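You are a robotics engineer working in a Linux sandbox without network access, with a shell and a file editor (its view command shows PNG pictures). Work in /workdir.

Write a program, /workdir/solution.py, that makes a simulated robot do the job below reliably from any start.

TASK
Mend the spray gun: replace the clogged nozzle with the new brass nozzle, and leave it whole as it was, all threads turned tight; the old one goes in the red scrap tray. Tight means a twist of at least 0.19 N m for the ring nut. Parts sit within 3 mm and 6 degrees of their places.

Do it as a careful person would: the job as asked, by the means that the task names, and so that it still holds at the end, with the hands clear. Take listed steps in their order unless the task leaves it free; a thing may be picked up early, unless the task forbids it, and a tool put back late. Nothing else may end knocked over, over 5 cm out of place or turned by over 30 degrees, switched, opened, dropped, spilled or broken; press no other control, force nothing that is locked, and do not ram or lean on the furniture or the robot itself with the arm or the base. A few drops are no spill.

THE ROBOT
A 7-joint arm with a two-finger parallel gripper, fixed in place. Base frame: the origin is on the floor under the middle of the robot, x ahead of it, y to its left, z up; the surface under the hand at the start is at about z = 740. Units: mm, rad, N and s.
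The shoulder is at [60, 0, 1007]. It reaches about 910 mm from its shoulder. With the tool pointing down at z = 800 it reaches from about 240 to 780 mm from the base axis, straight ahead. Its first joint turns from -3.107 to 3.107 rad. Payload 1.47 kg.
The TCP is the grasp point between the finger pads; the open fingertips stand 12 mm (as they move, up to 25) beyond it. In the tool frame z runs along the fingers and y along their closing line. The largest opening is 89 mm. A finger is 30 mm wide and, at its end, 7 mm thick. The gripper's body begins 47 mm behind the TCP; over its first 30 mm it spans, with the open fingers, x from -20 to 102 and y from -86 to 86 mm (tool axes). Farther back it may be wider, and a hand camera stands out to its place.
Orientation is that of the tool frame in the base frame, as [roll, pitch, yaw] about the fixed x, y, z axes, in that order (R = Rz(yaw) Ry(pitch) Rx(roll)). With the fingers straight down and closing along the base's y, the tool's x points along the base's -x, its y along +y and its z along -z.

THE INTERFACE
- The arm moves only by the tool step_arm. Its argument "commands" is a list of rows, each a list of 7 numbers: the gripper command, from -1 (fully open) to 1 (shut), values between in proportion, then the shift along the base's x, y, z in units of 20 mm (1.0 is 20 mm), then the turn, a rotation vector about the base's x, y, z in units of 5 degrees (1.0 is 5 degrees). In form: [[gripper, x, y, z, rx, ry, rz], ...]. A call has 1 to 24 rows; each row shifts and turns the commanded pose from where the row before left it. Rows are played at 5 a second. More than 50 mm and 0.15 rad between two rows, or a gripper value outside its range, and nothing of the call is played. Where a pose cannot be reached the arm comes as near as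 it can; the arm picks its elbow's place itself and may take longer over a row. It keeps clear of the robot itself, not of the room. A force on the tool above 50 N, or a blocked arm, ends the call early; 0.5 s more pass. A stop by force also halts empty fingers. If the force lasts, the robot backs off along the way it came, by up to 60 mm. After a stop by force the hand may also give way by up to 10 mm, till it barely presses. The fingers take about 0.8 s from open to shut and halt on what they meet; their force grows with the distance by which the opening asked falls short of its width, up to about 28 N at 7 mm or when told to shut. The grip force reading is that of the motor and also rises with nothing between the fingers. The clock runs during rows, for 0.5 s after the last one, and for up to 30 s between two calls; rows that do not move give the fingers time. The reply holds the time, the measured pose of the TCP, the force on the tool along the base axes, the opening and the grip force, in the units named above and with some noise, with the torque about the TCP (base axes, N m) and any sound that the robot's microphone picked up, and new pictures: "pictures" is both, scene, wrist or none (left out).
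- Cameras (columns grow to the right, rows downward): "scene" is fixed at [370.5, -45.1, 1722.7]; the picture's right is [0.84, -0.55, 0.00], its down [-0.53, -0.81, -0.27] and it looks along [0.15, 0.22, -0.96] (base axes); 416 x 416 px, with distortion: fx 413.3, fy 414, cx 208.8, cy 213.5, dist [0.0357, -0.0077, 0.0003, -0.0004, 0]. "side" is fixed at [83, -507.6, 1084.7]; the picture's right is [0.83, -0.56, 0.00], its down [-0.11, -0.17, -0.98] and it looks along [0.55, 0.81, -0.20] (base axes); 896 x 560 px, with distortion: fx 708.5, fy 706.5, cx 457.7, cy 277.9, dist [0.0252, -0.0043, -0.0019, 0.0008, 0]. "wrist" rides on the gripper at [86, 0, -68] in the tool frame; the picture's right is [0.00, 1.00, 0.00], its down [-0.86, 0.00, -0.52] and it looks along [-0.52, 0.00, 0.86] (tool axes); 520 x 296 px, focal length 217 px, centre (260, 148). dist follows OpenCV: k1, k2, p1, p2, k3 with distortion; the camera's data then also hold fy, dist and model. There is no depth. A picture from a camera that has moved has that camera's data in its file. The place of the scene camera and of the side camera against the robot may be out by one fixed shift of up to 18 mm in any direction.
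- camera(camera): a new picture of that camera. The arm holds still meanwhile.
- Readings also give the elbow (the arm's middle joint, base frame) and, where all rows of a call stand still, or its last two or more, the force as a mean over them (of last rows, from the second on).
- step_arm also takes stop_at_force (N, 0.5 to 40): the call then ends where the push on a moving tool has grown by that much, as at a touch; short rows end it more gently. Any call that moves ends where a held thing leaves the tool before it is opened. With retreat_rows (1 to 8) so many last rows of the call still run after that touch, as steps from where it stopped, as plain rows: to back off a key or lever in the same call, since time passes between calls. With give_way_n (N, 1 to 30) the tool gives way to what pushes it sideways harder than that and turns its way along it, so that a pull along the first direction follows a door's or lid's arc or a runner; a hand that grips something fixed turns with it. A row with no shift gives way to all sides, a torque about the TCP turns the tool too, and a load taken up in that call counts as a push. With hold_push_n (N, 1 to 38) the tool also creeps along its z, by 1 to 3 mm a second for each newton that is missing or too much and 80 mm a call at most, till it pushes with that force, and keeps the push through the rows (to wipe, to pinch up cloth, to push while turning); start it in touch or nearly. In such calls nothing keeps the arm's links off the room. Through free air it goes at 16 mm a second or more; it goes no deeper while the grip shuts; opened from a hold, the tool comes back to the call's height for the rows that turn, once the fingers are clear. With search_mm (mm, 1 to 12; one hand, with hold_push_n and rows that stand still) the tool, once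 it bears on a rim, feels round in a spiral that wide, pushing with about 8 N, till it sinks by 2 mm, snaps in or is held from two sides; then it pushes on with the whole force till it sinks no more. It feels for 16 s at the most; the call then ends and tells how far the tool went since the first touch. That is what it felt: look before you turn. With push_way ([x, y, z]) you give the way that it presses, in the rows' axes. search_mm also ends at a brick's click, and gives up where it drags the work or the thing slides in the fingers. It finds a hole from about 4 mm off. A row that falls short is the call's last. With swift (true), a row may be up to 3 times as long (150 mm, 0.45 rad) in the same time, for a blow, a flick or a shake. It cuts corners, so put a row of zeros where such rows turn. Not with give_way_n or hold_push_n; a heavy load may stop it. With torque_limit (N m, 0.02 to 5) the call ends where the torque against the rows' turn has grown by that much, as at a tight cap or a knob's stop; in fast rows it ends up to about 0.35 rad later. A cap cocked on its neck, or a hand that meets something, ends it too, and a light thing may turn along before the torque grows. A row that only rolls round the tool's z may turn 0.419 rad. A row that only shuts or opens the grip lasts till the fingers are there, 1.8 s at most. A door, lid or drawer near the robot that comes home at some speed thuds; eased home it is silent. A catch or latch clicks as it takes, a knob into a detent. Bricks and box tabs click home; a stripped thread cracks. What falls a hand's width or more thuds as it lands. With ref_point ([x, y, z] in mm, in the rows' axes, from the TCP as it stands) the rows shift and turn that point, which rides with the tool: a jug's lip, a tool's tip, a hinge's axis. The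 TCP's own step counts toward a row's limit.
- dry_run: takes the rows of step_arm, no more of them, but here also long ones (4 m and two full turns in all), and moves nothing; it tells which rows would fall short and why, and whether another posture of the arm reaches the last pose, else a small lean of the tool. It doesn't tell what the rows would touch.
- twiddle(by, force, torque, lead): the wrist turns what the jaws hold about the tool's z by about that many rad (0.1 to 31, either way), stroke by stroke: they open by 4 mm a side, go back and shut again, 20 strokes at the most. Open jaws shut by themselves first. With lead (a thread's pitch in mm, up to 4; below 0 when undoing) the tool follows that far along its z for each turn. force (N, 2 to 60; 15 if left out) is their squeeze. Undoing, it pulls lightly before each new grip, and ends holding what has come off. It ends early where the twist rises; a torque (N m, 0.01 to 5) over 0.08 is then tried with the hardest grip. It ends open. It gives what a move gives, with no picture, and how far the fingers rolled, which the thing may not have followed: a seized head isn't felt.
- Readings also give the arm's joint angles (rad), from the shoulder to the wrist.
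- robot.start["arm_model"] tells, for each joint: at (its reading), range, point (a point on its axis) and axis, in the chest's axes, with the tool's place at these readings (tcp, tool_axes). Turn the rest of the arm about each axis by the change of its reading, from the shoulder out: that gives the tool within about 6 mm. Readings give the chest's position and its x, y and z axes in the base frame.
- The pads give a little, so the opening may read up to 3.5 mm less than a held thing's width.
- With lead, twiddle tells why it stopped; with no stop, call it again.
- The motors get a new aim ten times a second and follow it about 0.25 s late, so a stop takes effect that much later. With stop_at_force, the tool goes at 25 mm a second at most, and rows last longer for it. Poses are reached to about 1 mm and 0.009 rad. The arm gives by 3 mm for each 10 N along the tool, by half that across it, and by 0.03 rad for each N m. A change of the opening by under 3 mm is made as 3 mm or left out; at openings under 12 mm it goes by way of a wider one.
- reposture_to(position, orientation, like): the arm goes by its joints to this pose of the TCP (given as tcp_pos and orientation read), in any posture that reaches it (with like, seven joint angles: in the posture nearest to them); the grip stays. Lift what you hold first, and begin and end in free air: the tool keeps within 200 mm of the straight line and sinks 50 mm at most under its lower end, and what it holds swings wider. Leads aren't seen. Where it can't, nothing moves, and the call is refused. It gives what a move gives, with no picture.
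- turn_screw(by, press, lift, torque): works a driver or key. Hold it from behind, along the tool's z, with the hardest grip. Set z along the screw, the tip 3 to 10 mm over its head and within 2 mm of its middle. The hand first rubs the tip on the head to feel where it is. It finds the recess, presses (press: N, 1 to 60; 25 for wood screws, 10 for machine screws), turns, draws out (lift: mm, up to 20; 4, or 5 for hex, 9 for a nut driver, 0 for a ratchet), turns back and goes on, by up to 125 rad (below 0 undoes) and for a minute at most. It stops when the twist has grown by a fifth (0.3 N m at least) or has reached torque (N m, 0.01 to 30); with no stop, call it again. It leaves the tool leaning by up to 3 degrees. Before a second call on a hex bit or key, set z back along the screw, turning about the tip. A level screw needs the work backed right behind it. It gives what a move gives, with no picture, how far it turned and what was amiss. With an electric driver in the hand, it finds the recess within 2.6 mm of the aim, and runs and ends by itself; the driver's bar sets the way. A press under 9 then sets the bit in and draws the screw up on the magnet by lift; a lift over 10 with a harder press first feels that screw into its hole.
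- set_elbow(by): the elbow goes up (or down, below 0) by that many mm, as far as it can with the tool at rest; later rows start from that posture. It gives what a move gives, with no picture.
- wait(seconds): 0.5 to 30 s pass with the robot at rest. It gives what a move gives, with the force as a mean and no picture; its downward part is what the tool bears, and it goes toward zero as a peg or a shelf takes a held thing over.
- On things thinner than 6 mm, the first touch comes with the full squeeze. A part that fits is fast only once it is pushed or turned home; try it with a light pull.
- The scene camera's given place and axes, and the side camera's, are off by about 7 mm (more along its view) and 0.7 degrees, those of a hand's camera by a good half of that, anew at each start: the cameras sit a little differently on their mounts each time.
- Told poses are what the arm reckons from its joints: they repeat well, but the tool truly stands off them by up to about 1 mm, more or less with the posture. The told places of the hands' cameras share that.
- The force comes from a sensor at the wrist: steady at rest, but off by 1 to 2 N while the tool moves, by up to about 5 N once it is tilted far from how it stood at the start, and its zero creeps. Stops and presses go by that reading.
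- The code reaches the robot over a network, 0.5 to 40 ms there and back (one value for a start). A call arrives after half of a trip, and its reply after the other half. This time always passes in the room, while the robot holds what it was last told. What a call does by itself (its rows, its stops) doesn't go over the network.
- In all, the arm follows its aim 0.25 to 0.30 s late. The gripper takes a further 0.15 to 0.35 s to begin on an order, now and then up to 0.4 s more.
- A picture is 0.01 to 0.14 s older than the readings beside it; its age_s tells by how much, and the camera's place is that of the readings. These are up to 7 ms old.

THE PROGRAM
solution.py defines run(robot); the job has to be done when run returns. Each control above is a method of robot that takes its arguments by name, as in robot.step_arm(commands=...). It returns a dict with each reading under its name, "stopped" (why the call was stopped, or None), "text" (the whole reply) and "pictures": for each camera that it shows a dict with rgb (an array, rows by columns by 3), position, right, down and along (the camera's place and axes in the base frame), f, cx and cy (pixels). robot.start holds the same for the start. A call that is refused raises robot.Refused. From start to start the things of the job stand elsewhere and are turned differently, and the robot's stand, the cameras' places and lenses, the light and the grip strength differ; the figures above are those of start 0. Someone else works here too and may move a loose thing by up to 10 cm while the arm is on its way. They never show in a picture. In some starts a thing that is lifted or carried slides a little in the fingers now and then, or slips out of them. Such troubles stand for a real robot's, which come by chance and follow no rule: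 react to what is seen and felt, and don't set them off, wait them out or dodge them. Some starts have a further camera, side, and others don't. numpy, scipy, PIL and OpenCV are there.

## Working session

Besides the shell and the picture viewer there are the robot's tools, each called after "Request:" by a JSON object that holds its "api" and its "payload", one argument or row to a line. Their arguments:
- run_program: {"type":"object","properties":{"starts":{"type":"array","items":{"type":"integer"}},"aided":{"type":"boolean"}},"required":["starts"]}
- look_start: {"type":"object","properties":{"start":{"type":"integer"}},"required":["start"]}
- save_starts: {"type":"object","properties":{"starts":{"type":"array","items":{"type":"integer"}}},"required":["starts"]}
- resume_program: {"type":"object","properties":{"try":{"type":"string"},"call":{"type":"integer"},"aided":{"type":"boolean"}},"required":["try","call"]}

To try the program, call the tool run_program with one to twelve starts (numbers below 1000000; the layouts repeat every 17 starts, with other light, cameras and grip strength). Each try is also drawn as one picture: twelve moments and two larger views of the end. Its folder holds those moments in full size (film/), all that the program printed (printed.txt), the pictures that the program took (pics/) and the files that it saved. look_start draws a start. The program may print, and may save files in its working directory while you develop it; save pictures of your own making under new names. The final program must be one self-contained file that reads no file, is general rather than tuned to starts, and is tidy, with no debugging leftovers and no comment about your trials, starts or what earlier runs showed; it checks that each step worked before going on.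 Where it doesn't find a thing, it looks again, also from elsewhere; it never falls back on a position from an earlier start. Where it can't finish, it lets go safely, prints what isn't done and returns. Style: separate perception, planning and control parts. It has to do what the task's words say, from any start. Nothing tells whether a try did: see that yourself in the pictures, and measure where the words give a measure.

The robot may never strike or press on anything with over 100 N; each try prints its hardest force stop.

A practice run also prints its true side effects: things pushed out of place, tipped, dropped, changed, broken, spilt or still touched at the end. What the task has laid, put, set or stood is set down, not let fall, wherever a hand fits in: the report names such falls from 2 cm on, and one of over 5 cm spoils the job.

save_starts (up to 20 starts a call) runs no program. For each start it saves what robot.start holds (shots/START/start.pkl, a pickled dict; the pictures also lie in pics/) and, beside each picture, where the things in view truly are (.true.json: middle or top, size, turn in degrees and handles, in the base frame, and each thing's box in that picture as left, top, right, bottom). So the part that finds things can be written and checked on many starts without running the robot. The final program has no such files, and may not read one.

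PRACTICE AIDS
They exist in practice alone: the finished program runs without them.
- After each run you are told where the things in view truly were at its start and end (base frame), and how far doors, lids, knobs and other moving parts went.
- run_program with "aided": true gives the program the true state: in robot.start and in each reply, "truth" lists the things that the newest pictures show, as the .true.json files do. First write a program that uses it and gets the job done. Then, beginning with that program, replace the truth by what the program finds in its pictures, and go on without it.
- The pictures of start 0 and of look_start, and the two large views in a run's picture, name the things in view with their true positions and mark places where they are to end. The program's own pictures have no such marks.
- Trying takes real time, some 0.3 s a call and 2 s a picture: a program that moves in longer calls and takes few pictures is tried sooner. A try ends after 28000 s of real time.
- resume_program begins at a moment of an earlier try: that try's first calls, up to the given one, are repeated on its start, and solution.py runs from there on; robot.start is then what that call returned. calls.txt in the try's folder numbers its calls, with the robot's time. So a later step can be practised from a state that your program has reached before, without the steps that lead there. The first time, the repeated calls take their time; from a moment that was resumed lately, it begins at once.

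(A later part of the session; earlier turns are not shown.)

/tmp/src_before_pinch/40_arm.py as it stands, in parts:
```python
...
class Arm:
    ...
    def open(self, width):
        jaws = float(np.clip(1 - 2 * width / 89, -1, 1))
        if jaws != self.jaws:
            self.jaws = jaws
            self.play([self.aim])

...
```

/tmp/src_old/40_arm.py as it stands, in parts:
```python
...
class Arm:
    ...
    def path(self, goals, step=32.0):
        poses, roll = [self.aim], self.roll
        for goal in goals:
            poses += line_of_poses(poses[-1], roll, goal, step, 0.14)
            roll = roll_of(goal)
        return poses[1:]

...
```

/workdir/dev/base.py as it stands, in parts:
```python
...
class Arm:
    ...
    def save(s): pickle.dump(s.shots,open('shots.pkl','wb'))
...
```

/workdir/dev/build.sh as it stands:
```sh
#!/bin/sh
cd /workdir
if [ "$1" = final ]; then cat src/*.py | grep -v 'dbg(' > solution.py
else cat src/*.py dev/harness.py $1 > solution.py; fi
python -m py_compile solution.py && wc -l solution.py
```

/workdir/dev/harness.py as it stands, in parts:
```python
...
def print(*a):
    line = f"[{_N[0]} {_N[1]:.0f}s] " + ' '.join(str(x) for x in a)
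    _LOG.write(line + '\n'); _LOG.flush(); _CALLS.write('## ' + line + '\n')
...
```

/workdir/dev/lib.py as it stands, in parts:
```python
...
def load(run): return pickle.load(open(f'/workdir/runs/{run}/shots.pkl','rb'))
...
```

Request:
{"api": "run_program", "payload": {
  "starts": [212,213,214,215,216,217,218,219,220,221,222,223],
  "aided": false
}}

```text
start 212: the program ran to its end; ended at 396 s after 191 calls; force stops 0; side effects: none; picture: runs/031_start212/film.png
truly, at the start (base frame, mm): plaster spray gun middle [634.0, -220.0, 818.0], turned -60.0 degrees; brass nozzle middle [611.0, 92.0, 758.0], turned -176.0 degrees; air cap middle [614.0, -185.0, 914.0], turned -60.0 degrees; ring nut middle [614.0, -185.0, 893.0], turned -60.0 degrees; clogged nozzle middle [614.0, -185.0, 902.0], turned -60.0 degrees; gun scrap top [541.0, -428.0, 744.0], turned -90.0 degrees
truly, at the end (base frame, mm): plaster spray gun middle [634.0, -220.0, 818.0], turned -60.0 degrees; brass nozzle middle [614.0, -184.0, 902.0], turned -120.0 degrees; air cap middle [614.0, -184.0, 914.0], turned -59.0 degrees; ring nut middle [614.0, -185.0, 893.0], turned 168.0 degrees; clogged nozzle middle [540.0, -426.0, 762.0], turned -90.0 degrees; gun scrap top [541.0, -428.0, 744.0], turned -90.0 degrees; red scrap tray middle [541.0, -428.0, 752.0], turned -90.0 degrees; blue work shorts middle [744.0, -677.0, 773.0], its own corners (two of the hem, then the upper outer ends) [[734.0, -722.0, 741.0], [863.0, -713.0, 741.0], [862.0, -609.0, 746.0], [714.0, -583.0, 742.0]], the middle of its top edge [820.0, -656.0, 741.0], 18% lying open; spray gun leaflet middle [880.0, -256.0, 873.0], turned -97.0 degrees
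the spray gun is mended

start 213: the program ran to its end; ended at 502 s after 236 calls; force stops 0; side effects: none; picture: runs/031_start213/film.png
truly, at the start (base frame, mm): plaster spray gun middle [648.0, -35.0, 818.0], turned -74.0 degrees; brass nozzle middle [714.0, 207.0, 751.0], turned -97.0 degrees; air cap middle [636.0, 4.0, 914.0], turned -74.0 degrees; ring nut middle [636.0, 4.0, 893.0], turned -74.0 degrees; clogged nozzle middle [636.0, 4.0, 902.0], turned -74.0 degrees; gun scrap top [610.0, -290.0, 744.0], turned -61.0 degrees; spares board middle [636.0, 200.0, 751.0], turned -102.0 degrees
truly, at the end (base frame, mm): plaster spray gun middle [648.0, -35.0, 818.0], turned -74.0 degrees; brass nozzle middle [636.0, 4.0, 902.0], turned 152.0 degrees; air cap middle [636.0, 4.0, 914.0], turned -74.0 degrees; ring nut middle [636.0, 4.0, 893.0], turned 103.0 degrees; clogged nozzle middle [611.0, -293.0, 762.0], turned -134.0 degrees; gun scrap top [611.0, -290.0, 744.0], turned -61.0 degrees; red scrap tray middle [611.0, -290.0, 752.0], turned -61.0 degrees; spray gun leaflet middle [885.0, -157.0, 873.0], turned -81.0 degrees; blue work shorts middle [794.0, -527.0, 773.0], its own corners (two of the hem, then the upper outer ends) [[784.0, -572.0, 741.0], [913.0, -563.0, 741.0], [912.0, -459.0, 746.0], [764.0, -433.0, 742.0]], the middle of its top edge [870.0, -506.0, 741.0], 18% lying open
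the air cap isn't where it was; putting that right
the spray gun is mended

start 214: the program ran to its end; ended at 107 s after 59 calls; force stops 0; side effects: none; picture: runs/031_start214/film.png
truly, at the start (base frame, mm): plaster spray gun middle [487.0, 155.0, 818.0], turned -76.0 degrees; brass nozzle middle [616.0, 422.0, 767.0], turned 172.0 degrees; air cap middle [477.0, 194.0, 914.0], turned -76.0 degrees; ring nut middle [477.0, 194.0, 893.0], turned -76.0 degrees; clogged nozzle middle [477.0, 194.0, 902.0], turned -76.0 degrees; gun scrap top [522.0, -77.0, 744.0], turned -129.0 degrees
truly, at the end (base frame, mm): plaster spray gun middle [487.0, 155.0, 818.0], turned -76.0 degrees; brass nozzle middle [616.0, 422.0, 767.0], turned 172.0 degrees; air cap middle [477.0, 194.0, 914.0], turned -76.0 degrees; ring nut middle [477.0, 194.0, 893.0], turned -76.0 degrees; clogged nozzle middle [477.0, 194.0, 902.0], turned -76.0 degrees; gun scrap top [522.0, -77.0, 744.0], turned -129.0 degrees; red scrap tray middle [522.0, -77.0, 752.0], turned -129.0 degrees
too little of the bench top is in view; looking from elsewhere
too little of the bench top is in view; looking from elsewhere
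too little of the bench top is in view; looking from elsewhere
too little of the bench top is in view; looking from elsewhere
too little of the bench top is in view; looking from elsewhere
stopping: the spray gun and the scrap tray weren't both found
not done: the clogged nozzle isn't in the tray; the brass nozzle isn't on the gun

start 215: the program ran to its end; ended at 475 s after 239 calls; force stops 0; side effects: none; picture: runs/031_start215/film.png
truly, at the start (base frame, mm): plaster spray gun middle [727.0, 134.0, 818.0], turned -84.0 degrees; brass nozzle middle [614.0, 452.0, 751.0], turned 173.0 degrees; air cap middle [722.0, 174.0, 914.0], turned -84.0 degrees; ring nut middle [722.0, 174.0, 893.0], turned -84.0 degrees; clogged nozzle middle [722.0, 174.0, 902.0], turned -84.0 degrees; gun scrap top [647.0, -129.0, 744.0], turned -93.0 degrees
truly, at the end (base frame, mm): plaster spray gun middle [727.0, 134.0, 818.0], turned -84.0 degrees; brass nozzle middle [722.0, 174.0, 902.0], turned -145.0 degrees; air cap middle [722.0, 174.0, 914.0], turned -83.0 degrees; ring nut middle [722.0, 174.0, 893.0], turned -165.0 degrees; clogged nozzle middle [647.0, -130.0, 762.0], turned -174.0 degrees; gun scrap top [647.0, -129.0, 744.0], turned -93.0 degrees; red scrap tray middle [647.0, -129.0, 752.0], turned -93.0 degrees; blue work shorts middle [794.0, -327.0, 773.0], its own corners (two of the hem, then the upper outer ends) [[784.0, -372.0, 741.0], [913.0, -363.0, 741.0], [912.0, -259.0, 746.0], [764.0, -233.0, 742.0]], the middle of its top edge [870.0, -306.0, 741.0], 18% lying open; spray gun leaflet middle [948.0, 136.0, 873.0], turned -94.0 degrees
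the spray gun is mended

start 216: the program ran to its end; ended at 425 s after 212 calls; force stops 0; side effects: none; picture: runs/031_start216/film.png
truly, at the start (base frame, mm): plaster spray gun middle [572.0, 149.0, 818.0], turned -69.0 degrees; brass nozzle middle [615.0, 436.0, 767.0], turned 94.0 degrees; air cap middle [557.0, 187.0, 914.0], turned -69.0 degrees; ring nut middle [557.0, 187.0, 893.0], turned -69.0 degrees; clogged nozzle middle [557.0, 187.0, 902.0], turned -69.0 degrees; gun scrap top [533.0, -62.0, 744.0], turned -77.0 degrees
truly, at the end (base frame, mm): plaster spray gun middle [572.0, 149.0, 818.0], turned -69.0 degrees; brass nozzle middle [558.0, 187.0, 902.0], turned 76.0 degrees; air cap middle [557.0, 187.0, 914.0], turned -68.0 degrees; ring nut middle [557.0, 187.0, 893.0], turned -131.0 degrees; clogged nozzle middle [533.0, -64.0, 762.0], turned -129.0 degrees; gun scrap top [533.0, -62.0, 744.0], turned -77.0 degrees; red scrap tray middle [533.0, -62.0, 752.0], turned -77.0 degrees; spray gun leaflet middle [814.0, 61.0, 873.0], turned -82.0 degrees; blue work shorts middle [744.0, -327.0, 773.0], its own corners (two of the hem, then the upper outer ends) [[734.0, -372.0, 741.0], [863.0, -363.0, 741.0], [862.0, -259.0, 746.0], [714.0, -233.0, 742.0]], the middle of its top edge [820.0, -306.0, 741.0], 18% lying open
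the ring nut has slipped out; putting that right
the spray gun is mended

start 217: the program ran to its end; ended at 498 s after 235 calls; force stops 0; side effects: none; picture: runs/031_start217/film.png
truly, at the start (base frame, mm): plaster spray gun middle [568.0, 190.0, 818.0], turned -52.0 degrees; brass nozzle middle [539.0, 408.0, 751.0], turned 115.0 degrees; air cap middle [543.0, 222.0, 914.0], turned -52.0 degrees; ring nut middle [543.0, 222.0, 893.0], turned -52.0 degrees; clogged nozzle middle [543.0, 222.0, 902.0], turned -52.0 degrees; gun scrap top [603.0, -14.0, 744.0], turned -83.0 degrees
truly, at the end (base frame, mm): plaster spray gun middle [568.0, 190.0, 818.0], turned -52.0 degrees; brass nozzle middle [542.0, 222.0, 902.0], turned -148.0 degrees; air cap middle [542.0, 222.0, 914.0], turned -52.0 degrees; ring nut middle [543.0, 222.0, 893.0], turned 101.0 degrees; clogged nozzle middle [602.0, -15.0, 762.0], turned -74.0 degrees; gun scrap top [603.0, -14.0, 744.0], turned -83.0 degrees; red scrap tray middle [603.0, -14.0, 752.0], turned -83.0 degrees; spray gun leaflet middle [866.0, 161.0, 873.0], turned -82.0 degrees; blue work shorts middle [794.0, -276.0, 773.0], its own corners (two of the hem, then the upper outer ends) [[784.0, -322.0, 741.0], [913.0, -313.0, 741.0], [912.0, -209.0, 746.0], [764.0, -183.0, 742.0]], the middle of its top edge [870.0, -256.0, 741.0], 18% lying open
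the brass nozzle isn't where it was; putting that right
the spray gun is mended

start 218: the program ran to its end; ended at 407 s after 193 calls; force stops 0; side effects: none; picture: runs/031_start218/film.png
truly, at the start (base frame, mm): plaster spray gun middle [519.0, 157.0, 818.0], turned -90.0 degrees; brass nozzle middle [554.0, 348.0, 758.0], turned 131.0 degrees; air cap middle [519.0, 197.0, 914.0], turned -90.0 degrees; ring nut middle [519.0, 197.0, 893.0], turned -90.0 degrees; clogged nozzle middle [519.0, 197.0, 902.0], turned -90.0 degrees; gun scrap top [548.0, -73.0, 744.0], turned -121.0 degrees; red scrap tray middle [548.0, -73.0, 752.0], turned -121.0 degrees
truly, at the end (base frame, mm): plaster spray gun middle [519.0, 157.0, 818.0], turned -90.0 degrees; brass nozzle middle [519.0, 197.0, 902.0], turned 87.0 degrees; air cap middle [519.0, 197.0, 914.0], turned -91.0 degrees; ring nut middle [519.0, 197.0, 893.0], turned -170.0 degrees; clogged nozzle middle [548.0, -72.0, 762.0], turned -120.0 degrees; gun scrap top [548.0, -73.0, 744.0], turned -121.0 degrees; red scrap tray middle [548.0, -73.0, 752.0], turned -121.0 degrees; blue work shorts middle [744.0, -327.0, 773.0], its own corners (two of the hem, then the upper outer ends) [[734.0, -372.0, 741.0], [863.0, -363.0, 741.0], [862.0, -259.0, 746.0], [714.0, -233.0, 742.0]], the middle of its top edge [820.0, -306.0, 741.0], 18% lying open; spray gun leaflet middle [877.0, 113.0, 873.0], turned -101.0 degrees
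the spray gun is mended

start 219: the program ran to its end; ended at 388 s after 197 calls; force stops 0; side effects: none; picture: runs/031_start219/film.png
truly, at the start (base frame, mm): plaster spray gun middle [683.0, -59.0, 818.0], turned -52.0 degrees; brass nozzle middle [582.0, 238.0, 758.0], turned 10.0 degrees; air cap middle [658.0, -27.0, 914.0], turned -52.0 degrees; ring nut middle [658.0, -27.0, 893.0], turned -52.0 degrees; clogged nozzle middle [658.0, -27.0, 902.0], turned -52.0 degrees; gun scrap top [621.0, -281.0, 744.0], turned -86.0 degrees
truly, at the end (base frame, mm): plaster spray gun middle [683.0, -59.0, 818.0], turned -52.0 degrees; brass nozzle middle [658.0, -28.0, 902.0], turned 4.0 degrees; air cap middle [658.0, -28.0, 914.0], turned -51.0 degrees; ring nut middle [658.0, -27.0, 893.0], turned 108.0 degrees; clogged nozzle middle [623.0, -277.0, 762.0], turned -82.0 degrees; gun scrap top [621.0, -281.0, 744.0], turned -86.0 degrees; red scrap tray middle [621.0, -281.0, 752.0], turned -86.0 degrees; spray gun leaflet middle [926.0, -173.0, 873.0], turned -91.0 degrees; blue work shorts middle [794.0, -527.0, 773.0], its own corners (two of the hem, then the upper outer ends) [[784.0, -572.0, 741.0], [913.0, -563.0, 741.0], [912.0, -459.0, 746.0], [764.0, -433.0, 742.0]], the middle of its top edge [870.0, -506.0, 741.0], 18% lying open
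the spray gun is mended

start 220: the program ran to its end; ended at 380 s after 193 calls; force stops 0; side effects: none; picture: runs/031_start220/film.png
truly, at the start (base frame, mm): plaster spray gun middle [547.0, 150.0, 818.0], turned -130.0 degrees; brass nozzle middle [659.0, 324.0, 758.0], turned -163.0 degrees; air cap middle [573.0, 182.0, 914.0], turned -130.0 degrees; ring nut middle [573.0, 182.0, 893.0], turned -130.0 degrees; clogged nozzle middle [573.0, 182.0, 902.0], turned -130.0 degrees; gun scrap top [565.0, -67.0, 744.0], turned -85.0 degrees
truly, at the end (base frame, mm): plaster spray gun middle [547.0, 150.0, 818.0], turned -130.0 degrees; brass nozzle middle [573.0, 182.0, 902.0], turned 171.0 degrees; air cap middle [573.0, 182.0, 914.0], turned -130.0 degrees; ring nut middle [573.0, 182.0, 893.0], turned 157.0 degrees; clogged nozzle middle [565.0, -67.0, 762.0], turned -160.0 degrees; gun scrap top [565.0, -67.0, 744.0], turned -85.0 degrees; red scrap tray middle [565.0, -67.0, 752.0], turned -85.0 degrees; blue work shorts middle [794.0, -327.0, 773.0], its own corners (two of the hem, then the upper outer ends) [[784.0, -372.0, 741.0], [913.0, -363.0, 741.0], [912.0, -259.0, 746.0], [764.0, -233.0, 742.0]], the middle of its top edge [870.0, -306.0, 741.0], 18% lying open
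the spray gun is mended

start 221: the program ran to its end; ended at 391 s after 192 calls; force stops 0; side effects: none; picture: runs/031_start221/film.png
truly, at the start (base frame, mm): plaster spray gun middle [517.0, 159.0, 818.0], turned -79.0 degrees; brass nozzle middle [545.0, 429.0, 758.0], turned 88.0 degrees; air cap middle [510.0, 198.0, 914.0], turned -79.0 degrees; ring nut middle [510.0, 198.0, 893.0], turned -79.0 degrees; clogged nozzle middle [510.0, 198.0, 902.0], turned -79.0 degrees; gun scrap top [587.0, -76.0, 744.0], turned -80.0 degrees; red scrap tray middle [587.0, -76.0, 752.0], turned -80.0 degrees
truly, at the end (base frame, mm): plaster spray gun middle [517.0, 159.0, 818.0], turned -79.0 degrees; brass nozzle middle [510.0, 198.0, 902.0], turned 46.0 degrees; air cap middle [510.0, 198.0, 914.0], turned -79.0 degrees; ring nut middle [510.0, 198.0, 893.0], turned -159.0 degrees; clogged nozzle middle [588.0, -74.0, 762.0], turned -140.0 degrees; gun scrap top [587.0, -76.0, 744.0], turned -80.0 degrees; red scrap tray middle [587.0, -76.0, 752.0], turned -80.0 degrees; blue work shorts middle [744.0, -327.0, 773.0], its own corners (two of the hem, then the upper outer ends) [[734.0, -372.0, 741.0], [863.0, -363.0, 741.0], [862.0, -259.0, 746.0], [714.0, -233.0, 742.0]], the middle of its top edge [820.0, -306.0, 741.0], 18% lying open; spray gun leaflet middle [882.0, 157.0, 873.0], turned -85.0 degrees
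the spray gun is mended

start 222: the program ran to its end; ended at 417 s after 205 calls; force stops 0; side effects: none; picture: runs/031_start222/film.png
truly, at the start (base frame, mm): plaster spray gun middle [428.0, -522.0, 818.0], turned -132.0 degrees; brass nozzle middle [567.0, -313.0, 758.0], turned -98.0 degrees; air cap middle [455.0, -492.0, 914.0], turned -132.0 degrees; ring nut middle [455.0, -492.0, 893.0], turned -132.0 degrees; clogged nozzle middle [455.0, -492.0, 902.0], turned -132.0 degrees; gun scrap top [123.0, -592.0, 744.0], turned -114.0 degrees; spares board middle [511.0, -291.0, 751.0], turned -134.0 degrees
truly, at the end (base frame, mm): plaster spray gun middle [428.0, -522.0, 818.0], turned -132.0 degrees; brass nozzle middle [456.0, -492.0, 902.0], turned -174.0 degrees; air cap middle [456.0, -492.0, 914.0], turned -132.0 degrees; ring nut middle [455.0, -492.0, 893.0], turned 49.0 degrees; clogged nozzle middle [121.0, -592.0, 762.0], turned 168.0 degrees; gun scrap top [123.0, -592.0, 744.0], turned -114.0 degrees; red scrap tray middle [123.0, -592.0, 752.0], turned -114.0 degrees; blue work shorts middle [119.0, -934.0, 773.0], its own corners (two of the hem, then the upper outer ends) [[79.0, -958.0, 741.0], [177.0, -1044.0, 741.0], [250.0, -969.0, 746.0], [164.0, -847.0, 742.0]], the middle of its top edge [187.0, -973.0, 741.0], 18% lying open
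the brass nozzle isn't where it was; putting that right
the spray gun is mended

start 223: the program ran to its end; ended at 411 s after 198 calls; force stops 0; side effects: none; picture: runs/031_start223/film.png
truly, at the start (base frame, mm): plaster spray gun middle [592.0, 417.0, 818.0], turned -45.0 degrees; brass nozzle middle [394.0, 462.0, 758.0], turned 15.0 degrees; air cap middle [563.0, 445.0, 914.0], turned -45.0 degrees; ring nut middle [563.0, 445.0, 893.0], turned -45.0 degrees; clogged nozzle middle [563.0, 445.0, 902.0], turned -45.0 degrees; gun scrap top [691.0, 156.0, 744.0], turned -17.0 degrees; spares board middle [360.0, 533.0, 751.0], turned -35.0 degrees
truly, at the end (base frame, mm): plaster spray gun middle [592.0, 417.0, 818.0], turned -45.0 degrees; brass nozzle middle [563.0, 445.0, 902.0], turned 82.0 degrees; air cap middle [563.0, 445.0, 914.0], turned -44.0 degrees; ring nut middle [563.0, 445.0, 893.0], turned 165.0 degrees; clogged nozzle middle [692.0, 154.0, 762.0], turned -75.0 degrees; gun scrap top [691.0, 156.0, 744.0], turned -17.0 degrees; red scrap tray middle [691.0, 156.0, 752.0], turned -17.0 degrees; blue work shorts middle [1005.0, 119.0, 773.0], its own corners (two of the hem, then the upper outer ends) [[1029.0, 80.0, 741.0], [1114.0, 177.0, 741.0], [1040.0, 251.0, 746.0], [917.0, 164.0, 742.0]], the middle of its top edge [1043.0, 187.0, 741.0], 18% lying open
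the spray gun is mended
```

```bash
cd /workdir && ls runs/031_start214/pics | grep png | head -12; cat runs/031_start214/pics/006_wrist.json | head -c 900; python - <<'EOF'
from PIL import Image
import glob
fs=sorted(glob.glob('/workdir/runs/031_start214/pics/*_wrist.png'))[2:6]+sorted(glob.glob('/workdir/runs/031_start213/pics/*_wrist.png'))[3:5]
im=Image.new('RGB',(1040,888))
for k,f in enumerate(fs): im.paste(Image.open(f),(520*(k%2),296*(k//2)))
im.save('/tmp/m214.png')
EOF
```

```text
000_scene.png
000_side.png
000_wrist.png
002_wrist.png
003_scene.png
006_wrist.png
009_wrist.png
011_wrist.png
014_wrist.png
016_wrist.png
020_wrist.png
023_wrist.png
{"position": [323.4, 257.3, 1162.7], "right": [0.2384, 0.9712, 0.0042], "down": [0.9528, -0.2347, 0.1926], "along": [0.1881, -0.0419, -0.9813], "f": 217.1, "cx": 260.0, "cy": 148.0, "age_s": 0.109}
```

View /tmp/m214.png

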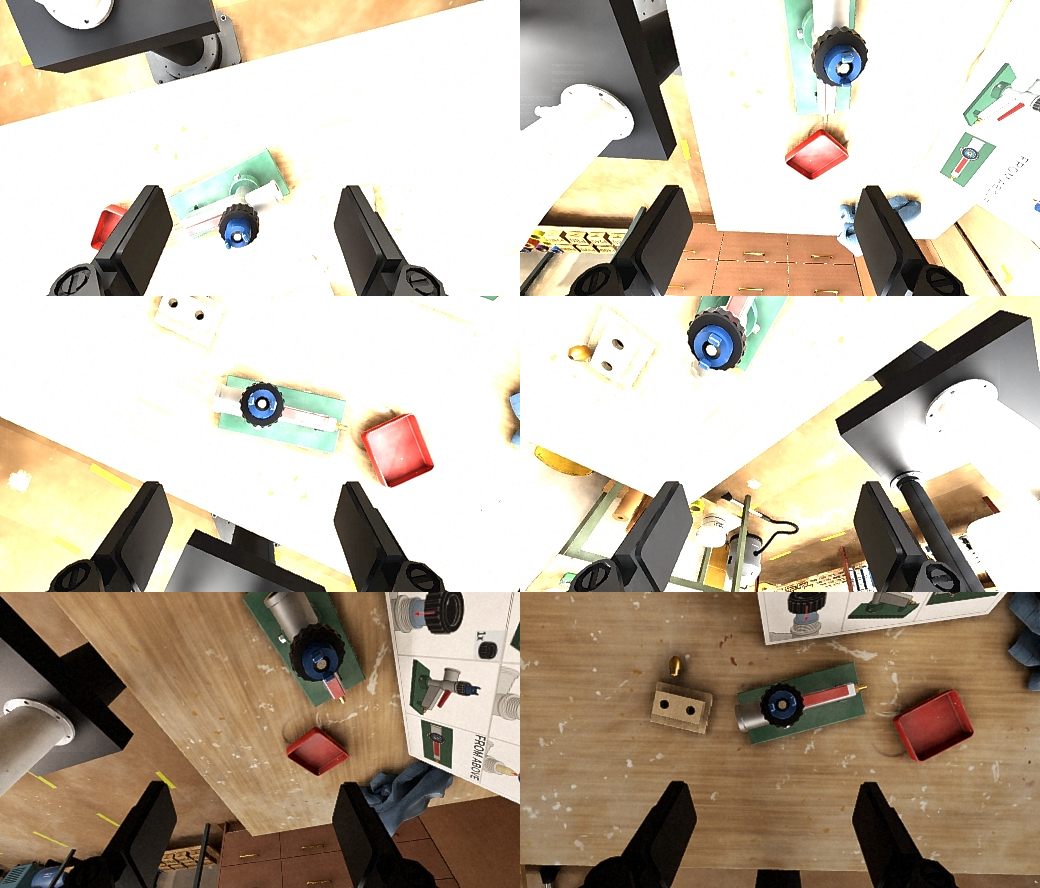

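```bash
cd /workdir && python - <<'EOF'
from PIL import Image
import glob, numpy as np
d='/workdir/runs/031_start214/pics/'
im=Image.new('RGB',(1040,720))
im.paste(Image.open(d+'000_wrist.png'),(0,0)); im.paste(Image.open(d+'002_wrist.png'),(520,0)); im.paste(Image.open(d+'003_scene.png'),(0,300)); im.paste(Image.open(d+'000_side.png').resize((620,388)),(420,300))
im.save('/tmp/m214.png')
for f in sorted(glob.glob(d+'*_wrist.png')): a=np.asarray(Image.open(f).convert('RGB')); print(f[-13:-10],int(a.mean()),'%.2f'%(a.min(-1)>250).mean(),end=' | ')
print()
# exposure in all runs
rows={}
for r in sorted(glob.glob('/workdir/runs/*_start*')):
    st=int(r.split('start')[1]); fs=sorted(glob.glob(r+'/pics/*_wrist.png'))
    if st in rows or len(fs)<7: continue
    a0=np.asarray(Image.open(fs[0]).convert('RGB')); a=np.asarray(Image.open(fs[4]).convert('RGB'))
    rows[st]=(int(a0.mean()),int(np.median(a[...,1])),round(float((a.max(-1)>252).mean()),2))
print(len(rows)); print(sorted(rows.items(),key=lambda t:-t[1][1])[:14]); print(sorted(rows.items(),key=lambda t:t[1][1])[:8])
EOF
ls shots | wc -l
```

```text
000 217 0.63 | 002 215 0.61 | 006 216 0.65 | 009 197 0.46 | 011 218 0.61 | 014 200 0.47 | 016 212 0.51 | 020 211 0.45 | 023 200 0.43 | 025 206 0.42 | 028 197 0.49 | 030 197 0.34 | 034 213 0.58 | 037 194 0.40 | 039 212 0.59 | 042 208 0.54 | 044 208 0.56 | 048 198 0.38 | 051 179 0.16 | 053 204 0.30 | 056 193 0.47 | 058 193 0.23 | 062 215 0.52 | 065 189 0.38 | 068 215 0.49 | 070 211 0.58 | 073 192 0.39 | 
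121
[(214, (217, 255, 0.8)), (203, (149, 187, 0.01)), (212, (135, 184, 0.01)), (104, (127, 171, 0.0)), (6, (135, 170, 0.02)), (100, (108, 165, 0.01)), (20, (112, 161, 0.0)), (209, (137, 161, 0.0)), (45, (109, 158, 0.01)), (19, (130, 156, 0.01)), (221, (118, 152, 0.0)), (74, (112, 150, 0.0)), (24, (129, 149, 0.01)), (76, (127, 149, 0.0))]
[(11, (112, 84, 0.0)), (28, (82, 89, 0.0)), (222, (85, 91, 0.0)), (47, (73, 93, 0.0)), (0, (105, 97, 0.0)), (38, (79, 98, 0.0)), (84, (92, 98, 0.0)), (207, (98, 98, 0.0))]
17
```

View /tmp/m214.png

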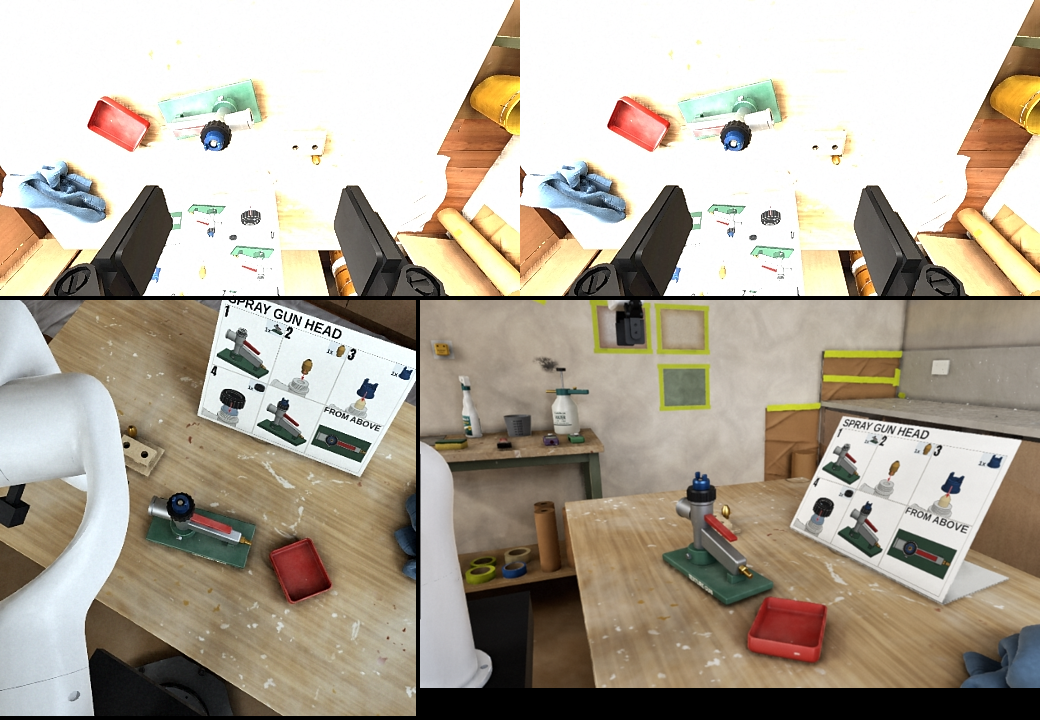

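Request:
{"api": "save_starts", "payload": {
  "starts": [1000,1001,1002,1003,1004,1005,1006,1007,1008,1009,1010,1011,1012,1013,1014,1015,1016,1017,1018,1019]
}}

```text
shots/1000: start.pkl, pics/000_scene.true.json, pics/000_wrist.true.json, pics/000_side.true.json
shots/1001: start.pkl, pics/000_scene.true.json, pics/000_wrist.true.json, pics/000_side.true.json
shots/1002: start.pkl, pics/000_scene.true.json, pics/000_wrist.true.json, pics/000_side.true.json
shots/1003: start.pkl, pics/000_scene.true.json, pics/000_wrist.true.json, pics/000_side.true.json
shots/1004: start.pkl, pics/000_scene.true.json, pics/000_wrist.true.json, pics/000_side.true.json
shots/1005: start.pkl, pics/000_scene.true.json, pics/000_wrist.true.json, pics/000_side.true.json
shots/1006: start.pkl, pics/000_scene.true.json, pics/000_wrist.true.json, pics/000_side.true.json
shots/1007: start.pkl, pics/000_scene.true.json, pics/000_wrist.true.json, pics/000_side.true.json
shots/1008: start.pkl, pics/000_scene.true.json, pics/000_wrist.true.json, pics/000_side.true.json
shots/1009: start.pkl, pics/000_scene.true.json, pics/000_wrist.true.json, pics/000_side.true.json
shots/1010: start.pkl, pics/000_scene.true.json, pics/000_wrist.true.json, pics/000_side.true.json
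shots/1011: start.pkl, pics/000_scene.true.json, pics/000_wrist.true.json, pics/000_side.true.json
shots/1012: start.pkl, pics/000_scene.true.json, pics/000_wrist.true.json, pics/000_side.true.json
shots/1013: start.pkl, pics/000_scene.true.json, pics/000_wrist.true.json, pics/000_side.true.json
shots/1014: start.pkl, pics/000_scene.true.json, pics/000_wrist.true.json, pics/000_side.true.json
shots/1015: start.pkl, pics/000_scene.true.json, pics/000_wrist.true.json, pics/000_side.true.json
shots/1016: start.pkl, pics/000_scene.true.json, pics/000_wrist.true.json, pics/000_side.true.json
shots/1017: start.pkl, pics/000_scene.true.json, pics/000_wrist.true.json, pics/000_side.true.json
shots/1018: start.pkl, pics/000_scene.true.json, pics/000_wrist.true.json, pics/000_side.true.json
shots/1019: start.pkl, pics/000_scene.true.json, pics/000_wrist.true.json, pics/000_side.true.json
```

```bash
cd /workdir; ls shots/1000 shots/1000/pics; du -sh shots/1000; df -h /workdir | tail -1
```

```text
shots/1000:
pics
start.pkl

shots/1000/pics:
000_scene.json
000_scene.png
000_scene.true.json
000_side.json
000_side.png
000_side.true.json
000_wrist.json
000_wrist.png
000_wrist.true.json
3.7M	shots/1000
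/dev/vda        252G  7.6G   74G  10% /
```

Request:
{"api": "save_starts", "payload": {
  "starts": [1020,1021,1022,1023,1024,1025,1026,1027,1028,1029,1030,1031,1032,1033,1034,1035,1036,1037,1038,1039]
}}

```text
shots/1020: start.pkl, pics/000_scene.true.json, pics/000_wrist.true.json, pics/000_side.true.json
shots/1021: start.pkl, pics/000_scene.true.json, pics/000_wrist.true.json, pics/000_side.true.json
shots/1022: start.pkl, pics/000_scene.true.json, pics/000_wrist.true.json, pics/000_side.true.json
shots/1023: start.pkl, pics/000_scene.true.json, pics/000_wrist.true.json, pics/000_side.true.json
shots/1024: start.pkl, pics/000_scene.true.json, pics/000_wrist.true.json, pics/000_side.true.json
shots/1025: start.pkl, pics/000_scene.true.json, pics/000_wrist.true.json, pics/000_side.true.json
shots/1026: start.pkl, pics/000_scene.true.json, pics/000_wrist.true.json, pics/000_side.true.json
shots/1027: start.pkl, pics/000_scene.true.json, pics/000_wrist.true.json, pics/000_side.true.json
shots/1028: start.pkl, pics/000_scene.true.json, pics/000_wrist.true.json, pics/000_side.true.json
shots/1029: start.pkl, pics/000_scene.true.json, pics/000_wrist.true.json, pics/000_side.true.json
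shots/1030: start.pkl, pics/000_scene.true.json, pics/000_wrist.true.json, pics/000_side.true.json
shots/1031: start.pkl, pics/000_scene.true.json, pics/000_wrist.true.json, pics/000_side.true.json
shots/1032: start.pkl, pics/000_scene.true.json, pics/000_wrist.true.json, pics/000_side.true.json
shots/1033: start.pkl, pics/000_scene.true.json, pics/000_wrist.true.json, pics/000_side.true.json
shots/1034: start.pkl, pics/000_scene.true.json, pics/000_wrist.true.json, pics/000_side.true.json
shots/1035: start.pkl, pics/000_scene.true.json, pics/000_wrist.true.json, pics/000_side.true.json
shots/1036: start.pkl, pics/000_scene.true.json, pics/000_wrist.true.json, pics/000_side.true.json
shots/1037: start.pkl, pics/000_scene.true.json, pics/000_wrist.true.json, pics/000_side.true.json
shots/1038: start.pkl, pics/000_scene.true.json, pics/000_wrist.true.json, pics/000_side.true.json
shots/1039: start.pkl, pics/000_scene.true.json, pics/000_wrist.true.json, pics/000_side.true.json
```

Request:
{"api": "save_starts", "payload": {
  "starts": [1040,1041,1042,1043,1044,1045,1046,1047,1048,1049,1050,1051,1052,1053,1054,1055,1056,1057,1058,1059]
}}

```text
shots/1040: start.pkl, pics/000_scene.true.json, pics/000_wrist.true.json, pics/000_side.true.json
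shots/1041: start.pkl, pics/000_scene.true.json, pics/000_wrist.true.json, pics/000_side.true.json
shots/1042: start.pkl, pics/000_scene.true.json, pics/000_wrist.true.json, pics/000_side.true.json
shots/1043: start.pkl, pics/000_scene.true.json, pics/000_wrist.true.json, pics/000_side.true.json
shots/1044: start.pkl, pics/000_scene.true.json, pics/000_wrist.true.json, pics/000_side.true.json
shots/1045: start.pkl, pics/000_scene.true.json, pics/000_wrist.true.json, pics/000_side.true.json
shots/1046: start.pkl, pics/000_scene.true.json, pics/000_wrist.true.json, pics/000_side.true.json
shots/1047: start.pkl, pics/000_scene.true.json, pics/000_wrist.true.json, pics/000_side.true.json
shots/1048: start.pkl, pics/000_scene.true.json, pics/000_wrist.true.json, pics/000_side.true.json
shots/1049: start.pkl, pics/000_scene.true.json, pics/000_wrist.true.json, pics/000_side.true.json
shots/1050: start.pkl, pics/000_scene.true.json, pics/000_wrist.true.json, pics/000_side.true.json
shots/1051: start.pkl, pics/000_scene.true.json, pics/000_wrist.true.json, pics/000_side.true.json
shots/1052: start.pkl, pics/000_scene.true.json, pics/000_wrist.true.json, pics/000_side.true.json
shots/1053: start.pkl, pics/000_scene.true.json, pics/000_wrist.true.json, pics/000_side.true.json
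shots/1054: start.pkl, pics/000_scene.true.json, pics/000_wrist.true.json, pics/000_side.true.json
shots/1055: start.pkl, pics/000_scene.true.json, pics/000_wrist.true.json, pics/000_side.true.json
shots/1056: start.pkl, pics/000_scene.true.json, pics/000_wrist.true.json, pics/000_side.true.json
shots/1057: start.pkl, pics/000_scene.true.json, pics/000_wrist.true.json, pics/000_side.true.json
shots/1058: start.pkl, pics/000_scene.true.json, pics/000_wrist.true.json, pics/000_side.true.json
shots/1059: start.pkl, pics/000_scene.true.json, pics/000_wrist.true.json, pics/000_side.true.json
```

Request:
{"api": "save_starts", "payload": {
  "starts": [1060,1061,1062,1063,1064,1065,1066,1067,1068,1069,1070,1071,1072,1073,1074,1075,1076,1077,1078,1079]
}}

```text
shots/1060: start.pkl, pics/000_scene.true.json, pics/000_wrist.true.json, pics/000_side.true.json
shots/1061: start.pkl, pics/000_scene.true.json, pics/000_wrist.true.json, pics/000_side.true.json
shots/1062: start.pkl, pics/000_scene.true.json, pics/000_wrist.true.json, pics/000_side.true.json
shots/1063: start.pkl, pics/000_scene.true.json, pics/000_wrist.true.json, pics/000_side.true.json
shots/1064: start.pkl, pics/000_scene.true.json, pics/000_wrist.true.json, pics/000_side.true.json
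shots/1065: start.pkl, pics/000_scene.true.json, pics/000_wrist.true.json, pics/000_side.true.json
shots/1066: start.pkl, pics/000_scene.true.json, pics/000_wrist.true.json, pics/000_side.true.json
shots/1067: start.pkl, pics/000_scene.true.json, pics/000_wrist.true.json, pics/000_side.true.json
shots/1068: start.pkl, pics/000_scene.true.json, pics/000_wrist.true.json, pics/000_side.true.json
shots/1069: start.pkl, pics/000_scene.true.json, pics/000_wrist.true.json, pics/000_side.true.json
shots/1070: start.pkl, pics/000_scene.true.json, pics/000_wrist.true.json, pics/000_side.true.json
shots/1071: start.pkl, pics/000_scene.true.json, pics/000_wrist.true.json, pics/000_side.true.json
shots/1072: start.pkl, pics/000_scene.true.json, pics/000_wrist.true.json, pics/000_side.true.json
shots/1073: start.pkl, pics/000_scene.true.json, pics/000_wrist.true.json, pics/000_side.true.json
shots/1074: start.pkl, pics/000_scene.true.json, pics/000_wrist.true.json, pics/000_side.true.json
shots/1075: start.pkl, pics/000_scene.true.json, pics/000_wrist.true.json, pics/000_side.true.json
shots/1076: start.pkl, pics/000_scene.true.json, pics/000_wrist.true.json, pics/000_side.true.json
shots/1077: start.pkl, pics/000_scene.true.json, pics/000_wrist.true.json, pics/000_side.true.json
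shots/1078: start.pkl, pics/000_scene.true.json, pics/000_wrist.true.json, pics/000_side.true.json
shots/1079: start.pkl, pics/000_scene.true.json, pics/000_wrist.true.json, pics/000_side.true.json
```

Request:
{"api": "save_starts", "payload": {
  "starts": [1080,1081,1082,1083,1084,1085,1086,1087,1088,1089,1090,1091,1092,1093,1094,1095,1096,1097,1098,1099]
}}

```text
shots/1080: start.pkl, pics/000_scene.true.json, pics/000_wrist.true.json, pics/000_side.true.json
shots/1081: start.pkl, pics/000_scene.true.json, pics/000_wrist.true.json, pics/000_side.true.json
shots/1082: start.pkl, pics/000_scene.true.json, pics/000_wrist.true.json, pics/000_side.true.json
shots/1083: start.pkl, pics/000_scene.true.json, pics/000_wrist.true.json, pics/000_side.true.json
shots/1084: start.pkl, pics/000_scene.true.json, pics/000_wrist.true.json, pics/000_side.true.json
shots/1085: start.pkl, pics/000_scene.true.json, pics/000_wrist.true.json, pics/000_side.true.json
shots/1086: start.pkl, pics/000_scene.true.json, pics/000_wrist.true.json, pics/000_side.true.json
shots/1087: start.pkl, pics/000_scene.true.json, pics/000_wrist.true.json, pics/000_side.true.json
shots/1088: start.pkl, pics/000_scene.true.json, pics/000_wrist.true.json, pics/000_side.true.json
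shots/1089: start.pkl, pics/000_scene.true.json, pics/000_wrist.true.json, pics/000_side.true.json
shots/1090: start.pkl, pics/000_scene.true.json, pics/000_wrist.true.json, pics/000_side.true.json
shots/1091: start.pkl, pics/000_scene.true.json, pics/000_wrist.true.json, pics/000_side.true.json
shots/1092: start.pkl, pics/000_scene.true.json, pics/000_wrist.true.json, pics/000_side.true.json
shots/1093: start.pkl, pics/000_scene.true.json, pics/000_wrist.true.json, pics/000_side.true.json
shots/1094: start.pkl, pics/000_scene.true.json, pics/000_wrist.true.json, pics/000_side.true.json
shots/1095: start.pkl, pics/000_scene.true.json, pics/000_wrist.true.json, pics/000_side.true.json
shots/1096: start.pkl, pics/000_scene.true.json, pics/000_wrist.true.json, pics/000_side.true.json
shots/1097: start.pkl, pics/000_scene.true.json, pics/000_wrist.true.json, pics/000_side.true.json
shots/1098: start.pkl, pics/000_scene.true.json, pics/000_wrist.true.json, pics/000_side.true.json
shots/1099: start.pkl, pics/000_scene.true.json, pics/000_wrist.true.json, pics/000_side.true.json
```

Request:
{"api": "save_starts", "payload": {
  "starts": [1100,1101,1102,1103,1104,1105,1106,1107,1108,1109,1110,1111,1112,1113,1114,1115,1116,1117,1118,214]
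}}

```text
shots/1100: start.pkl, pics/000_scene.true.json, pics/000_wrist.true.json, pics/000_side.true.json
shots/1101: start.pkl, pics/000_scene.true.json, pics/000_wrist.true.json, pics/000_side.true.json
shots/1102: start.pkl, pics/000_scene.true.json, pics/000_wrist.true.json, pics/000_side.true.json
shots/1103: start.pkl, pics/000_scene.true.json, pics/000_wrist.true.json, pics/000_side.true.json
shots/1104: start.pkl, pics/000_scene.true.json, pics/000_wrist.true.json, pics/000_side.true.json
shots/1105: start.pkl, pics/000_scene.true.json, pics/000_wrist.true.json, pics/000_side.true.json
shots/1106: start.pkl, pics/000_scene.true.json, pics/000_wrist.true.json, pics/000_side.true.json
shots/1107: start.pkl, pics/000_scene.true.json, pics/000_wrist.true.json, pics/000_side.true.json
shots/1108: start.pkl, pics/000_scene.true.json, pics/000_wrist.true.json, pics/000_side.true.json
shots/1109: start.pkl, pics/000_scene.true.json, pics/000_wrist.true.json, pics/000_side.true.json
shots/1110: start.pkl, pics/000_scene.true.json, pics/000_wrist.true.json, pics/000_side.true.json
shots/1111: start.pkl, pics/000_scene.true.json, pics/000_wrist.true.json, pics/000_side.true.json
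shots/1112: start.pkl, pics/000_scene.true.json, pics/000_wrist.true.json, pics/000_side.true.json
shots/1113: start.pkl, pics/000_scene.true.json, pics/000_wrist.true.json, pics/000_side.true.json
shots/1114: start.pkl, pics/000_scene.true.json, pics/000_wrist.true.json, pics/000_side.true.json
shots/1115: start.pkl, pics/000_scene.true.json, pics/000_wrist.true.json, pics/000_side.true.json
shots/1116: start.pkl, pics/000_scene.true.json, pics/000_wrist.true.json, pics/000_side.true.json
shots/1117: start.pkl, pics/000_scene.true.json, pics/000_wrist.true.json, pics/000_side.true.json
shots/1118: start.pkl, pics/000_scene.true.json, pics/000_wrist.true.json, pics/000_side.true.json
shots/214: start.pkl, pics/000_scene.true.json, pics/000_wrist.true.json, pics/000_side.true.json
```

```bash
cd /workdir && cat > dev/t_expo.py <<'EOF'
from PIL import Image
import glob, numpy as np, os
rows=[]
for d in glob.glob('/workdir/shots/*'):
    st=int(os.path.basename(d)); r=[st,st%17]
    for cam in ('wrist','scene'):
        a=np.asarray(Image.open(f'{d}/pics/000_{cam}.png').convert('RGB')); r+=[int(np.percentile(a[...,1],65)),round(float((a.max(-1)>252).mean()),2)]
    rows.append(r)
print(len(rows))
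print('wrist hi',sorted(rows,key=lambda r:-r[2])[:12]); print('wrist lo',sorted(rows,key=lambda r:r[2])[:6])
print('scene hi',sorted(rows,key=lambda r:-r[4])[:4]); print('scene lo',sorted(rows,key=lambda r:r[4])[:4])
EOF
python dev/t_expo.py
```

```text
137
wrist hi [[214, 10, 255, 0.76, 165, 0.02], [1097, 9, 203, 0.05, 158, 0.13], [1041, 4, 200, 0.04, 181, 0.0], [1059, 5, 181, 0.05, 131, 0.0], [1029, 9, 177, 0.04, 146, 0.0], [1063, 9, 171, 0.03, 177, 0.0], [6, 6, 166, 0.03, 224, 0.34], [1082, 11, 164, 0.02, 169, 0.09], [1077, 6, 164, 0.01, 179, 0.01], [1034, 14, 162, 0.0, 186, 0.01], [1085, 14, 161, 0.0, 165, 0.0], [1001, 15, 161, 0.0, 138, 0.01]]
wrist lo [[1019, 16, 88, 0.0, 110, 0.0], [1055, 1, 101, 0.0, 121, 0.0], [1114, 9, 103, 0.0, 124, 0.0], [1083, 12, 104, 0.0, 102, 0.0], [1109, 4, 104, 0.0, 146, 0.03], [1073, 2, 106, 0.0, 123, 0.01]]
scene hi [[6, 6, 166, 0.03, 224, 0.34], [1025, 5, 146, 0.01, 198, 0.14], [1066, 12, 119, 0.0, 198, 0.17], [1030, 10, 155, 0.01, 196, 0.08]]
scene lo [[1076, 5, 148, 0.04, 43, 0.0], [1083, 12, 104, 0.0, 102, 0.0], [1018, 15, 134, 0.0, 105, 0.0], [1019, 16, 88, 0.0, 110, 0.0]]
```

```bash
cd /workdir && dev/build.sh && python - <<'EOF'
from PIL import Image
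import glob, numpy as np, json
A='/workdir/runs/031_start214/pics/'; B='/workdir/runs/024_start61/pics/'
fa=sorted(glob.glob(A+'*_wrist.png'))[2:7]; fb=sorted(glob.glob(B+'*_wrist.png'))[2:7]
for a,b in zip(fa,fb): print(json.load(open(a[:-3]+'json'))['position'],json.load(open(b[:-3]+'json'))['position'])
a=np.concatenate([np.asarray(Image.open(f).convert('RGB')).reshape(-1,3) for f in fa]); b=np.concatenate([np.asarray(Image.open(f).convert('RGB')).reshape(-1,3) for f in fb])
for q in (1,3,5,8,11,14,17,20,24,28,32,36,40,45,60): print(q,np.percentile(a,q,axis=0),np.percentile(b,q,axis=0))
EOF
```

```text
2067 solution.py
[323.4, 257.3, 1162.7] [345.5, 260.8, 1162.8]
[407.4, 268.4, 1121.0] [428.5, 269.7, 1122.0]
[460.1, 193.3, 1167.3] [480.5, 193.6, 1167.8]
[486.9, 105.5, 1121.6] [505.0, 105.5, 1121.7]
[426.4, 46.4, 1162.8] [443.5, 47.0, 1162.8]
1 [18. 15. 12.] [3. 2. 2.]
3 [34. 30. 26.] [5. 4. 4.]
5 [45. 40. 33.] [10.  9.  7.]
8 [61. 55. 48.] [17. 16. 14.]
11 [84. 77. 67.] [27. 26. 23.]
14 [107. 102.  92.] [36. 34. 31.]
17 [132. 122. 109.] [48. 45. 37.]
20 [161. 149. 124.] [59. 54. 46.]
24 [207. 184. 150.] [77. 69. 57.]
28 [244. 216. 170.] [97. 82. 66.]
32 [253. 242. 188.] [112.  93.  74.]
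36 [254. 253. 206.] [123. 102.  81.]
40 [254. 254. 226.] [133. 111.  89.]
45 [254. 254. 250.] [143. 123.  97.]
60 [255. 255. 254.] [161. 142. 115.]
```

Request:
{"api": "run_program", "payload": {
  "starts": [1097,1041,1059],
  "aided": true
}}

```text
start 1097: the program ran to its end; ended at 935 s after 459 calls; force stops 0; side effects: none; picture: runs/038_start1097/film.png
truly, at the start (base frame, mm): plaster spray gun middle [648.0, -35.0, 818.0], turned -74.0 degrees; brass nozzle middle [714.0, 207.0, 751.0], turned -97.0 degrees; air cap middle [636.0, 4.0, 914.0], turned -74.0 degrees; ring nut middle [636.0, 4.0, 893.0], turned -74.0 degrees; clogged nozzle middle [636.0, 4.0, 902.0], turned -74.0 degrees; gun scrap top [610.0, -290.0, 744.0], turned -61.0 degrees; red scrap tray middle [610.0, -290.0, 752.0], turned -61.0 degrees
truly, at the end (base frame, mm): plaster spray gun middle [648.0, -35.0, 818.0], turned -74.0 degrees; brass nozzle middle [636.0, 4.0, 902.0], turned 150.0 degrees; air cap middle [636.0, 4.0, 914.0], turned -71.0 degrees; ring nut middle [636.0, 4.0, 893.0], turned -90.0 degrees; clogged nozzle middle [610.0, -292.0, 762.0], turned -75.0 degrees; gun scrap top [610.0, -290.0, 744.0], turned -61.0 degrees; red scrap tray middle [610.0, -290.0, 752.0], turned -61.0 degrees; spray gun leaflet middle [885.0, -157.0, 873.0], turned -81.0 degrees; blue work shorts middle [794.0, -527.0, 773.0], its own corners (two of the hem, then the upper outer ends) [[784.0, -572.0, 741.0], [913.0, -563.0, 741.0], [912.0, -459.0, 746.0], [764.0, -433.0, 742.0]], the middle of its top edge [870.0, -506.0, 741.0], 18% lying open

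start 1041: the program ran to its end; ended at 387 s after 192 calls; force stops 0; side effects: none; picture: runs/038_start1041/film.png
truly, at the start (base frame, mm): plaster spray gun middle [427.0, 363.0, 818.0], turned -73.0 degrees; brass nozzle middle [261.0, 544.0, 758.0], turned -45.0 degrees; air cap middle [416.0, 401.0, 914.0], turned -73.0 degrees; ring nut middle [416.0, 401.0, 893.0], turned -73.0 degrees; clogged nozzle middle [416.0, 401.0, 902.0], turned -73.0 degrees; gun scrap top [616.0, 241.0, 744.0], turned -51.0 degrees; spares board middle [322.0, 569.0, 751.0], turned -45.0 degrees; red scrap tray middle [616.0, 241.0, 752.0], turned -51.0 degrees
truly, at the end (base frame, mm): plaster spray gun middle [427.0, 363.0, 818.0], turned -73.0 degrees; brass nozzle middle [416.0, 401.0, 902.0], turned -66.0 degrees; air cap middle [416.0, 401.0, 914.0], turned -72.0 degrees; ring nut middle [415.0, 401.0, 893.0], turned -135.0 degrees; clogged nozzle middle [616.0, 242.0, 762.0], turned -103.0 degrees; gun scrap top [616.0, 241.0, 744.0], turned -51.0 degrees; red scrap tray middle [616.0, 241.0, 752.0], turned -51.0 degrees; blue work shorts middle [934.0, 190.0, 773.0], its own corners (two of the hem, then the upper outer ends) [[958.0, 150.0, 741.0], [1044.0, 248.0, 741.0], [969.0, 321.0, 746.0], [846.0, 235.0, 742.0]], the middle of its top edge [973.0, 258.0, 741.0], 18% lying open

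start 1059: the program ran to its end; ended at 498 s after 243 calls; force stops 0; side effects: none; picture: runs/038_start1059/film.png
truly, at the start (base frame, mm): plaster spray gun middle [498.0, -182.0, 818.0], turned -160.0 degrees; brass nozzle middle [638.0, 50.0, 751.0], turned -102.0 degrees; air cap middle [536.0, -168.0, 914.0], turned -160.0 degrees; ring nut middle [536.0, -168.0, 893.0], turned -160.0 degrees; clogged nozzle middle [536.0, -168.0, 902.0], turned -160.0 degrees; gun scrap top [555.0, -435.0, 744.0], turned -90.0 degrees; spares board middle [578.0, 65.0, 751.0], turned -99.0 degrees
truly, at the end (base frame, mm): plaster spray gun middle [498.0, -182.0, 818.0], turned -160.0 degrees; brass nozzle middle [536.0, -167.0, 902.0], turned -119.0 degrees; air cap middle [536.0, -168.0, 914.0], turned -160.0 degrees; ring nut middle [536.0, -168.0, 893.0], turned 142.0 degrees; clogged nozzle middle [554.0, -435.0, 762.0], turned 170.0 degrees; gun scrap top [556.0, -435.0, 744.0], turned -90.0 degrees; red scrap tray middle [556.0, -435.0, 752.0], turned -90.0 degrees; blue work shorts middle [744.0, -676.0, 773.0], its own corners (two of the hem, then the upper outer ends) [[734.0, -722.0, 741.0], [863.0, -713.0, 741.0], [862.0, -609.0, 746.0], [714.0, -583.0, 742.0]], the middle of its top edge [820.0, -656.0, 741.0], 18% lying open; spray gun leaflet middle [894.0, -232.0, 873.0], turned -87.0 degrees
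```

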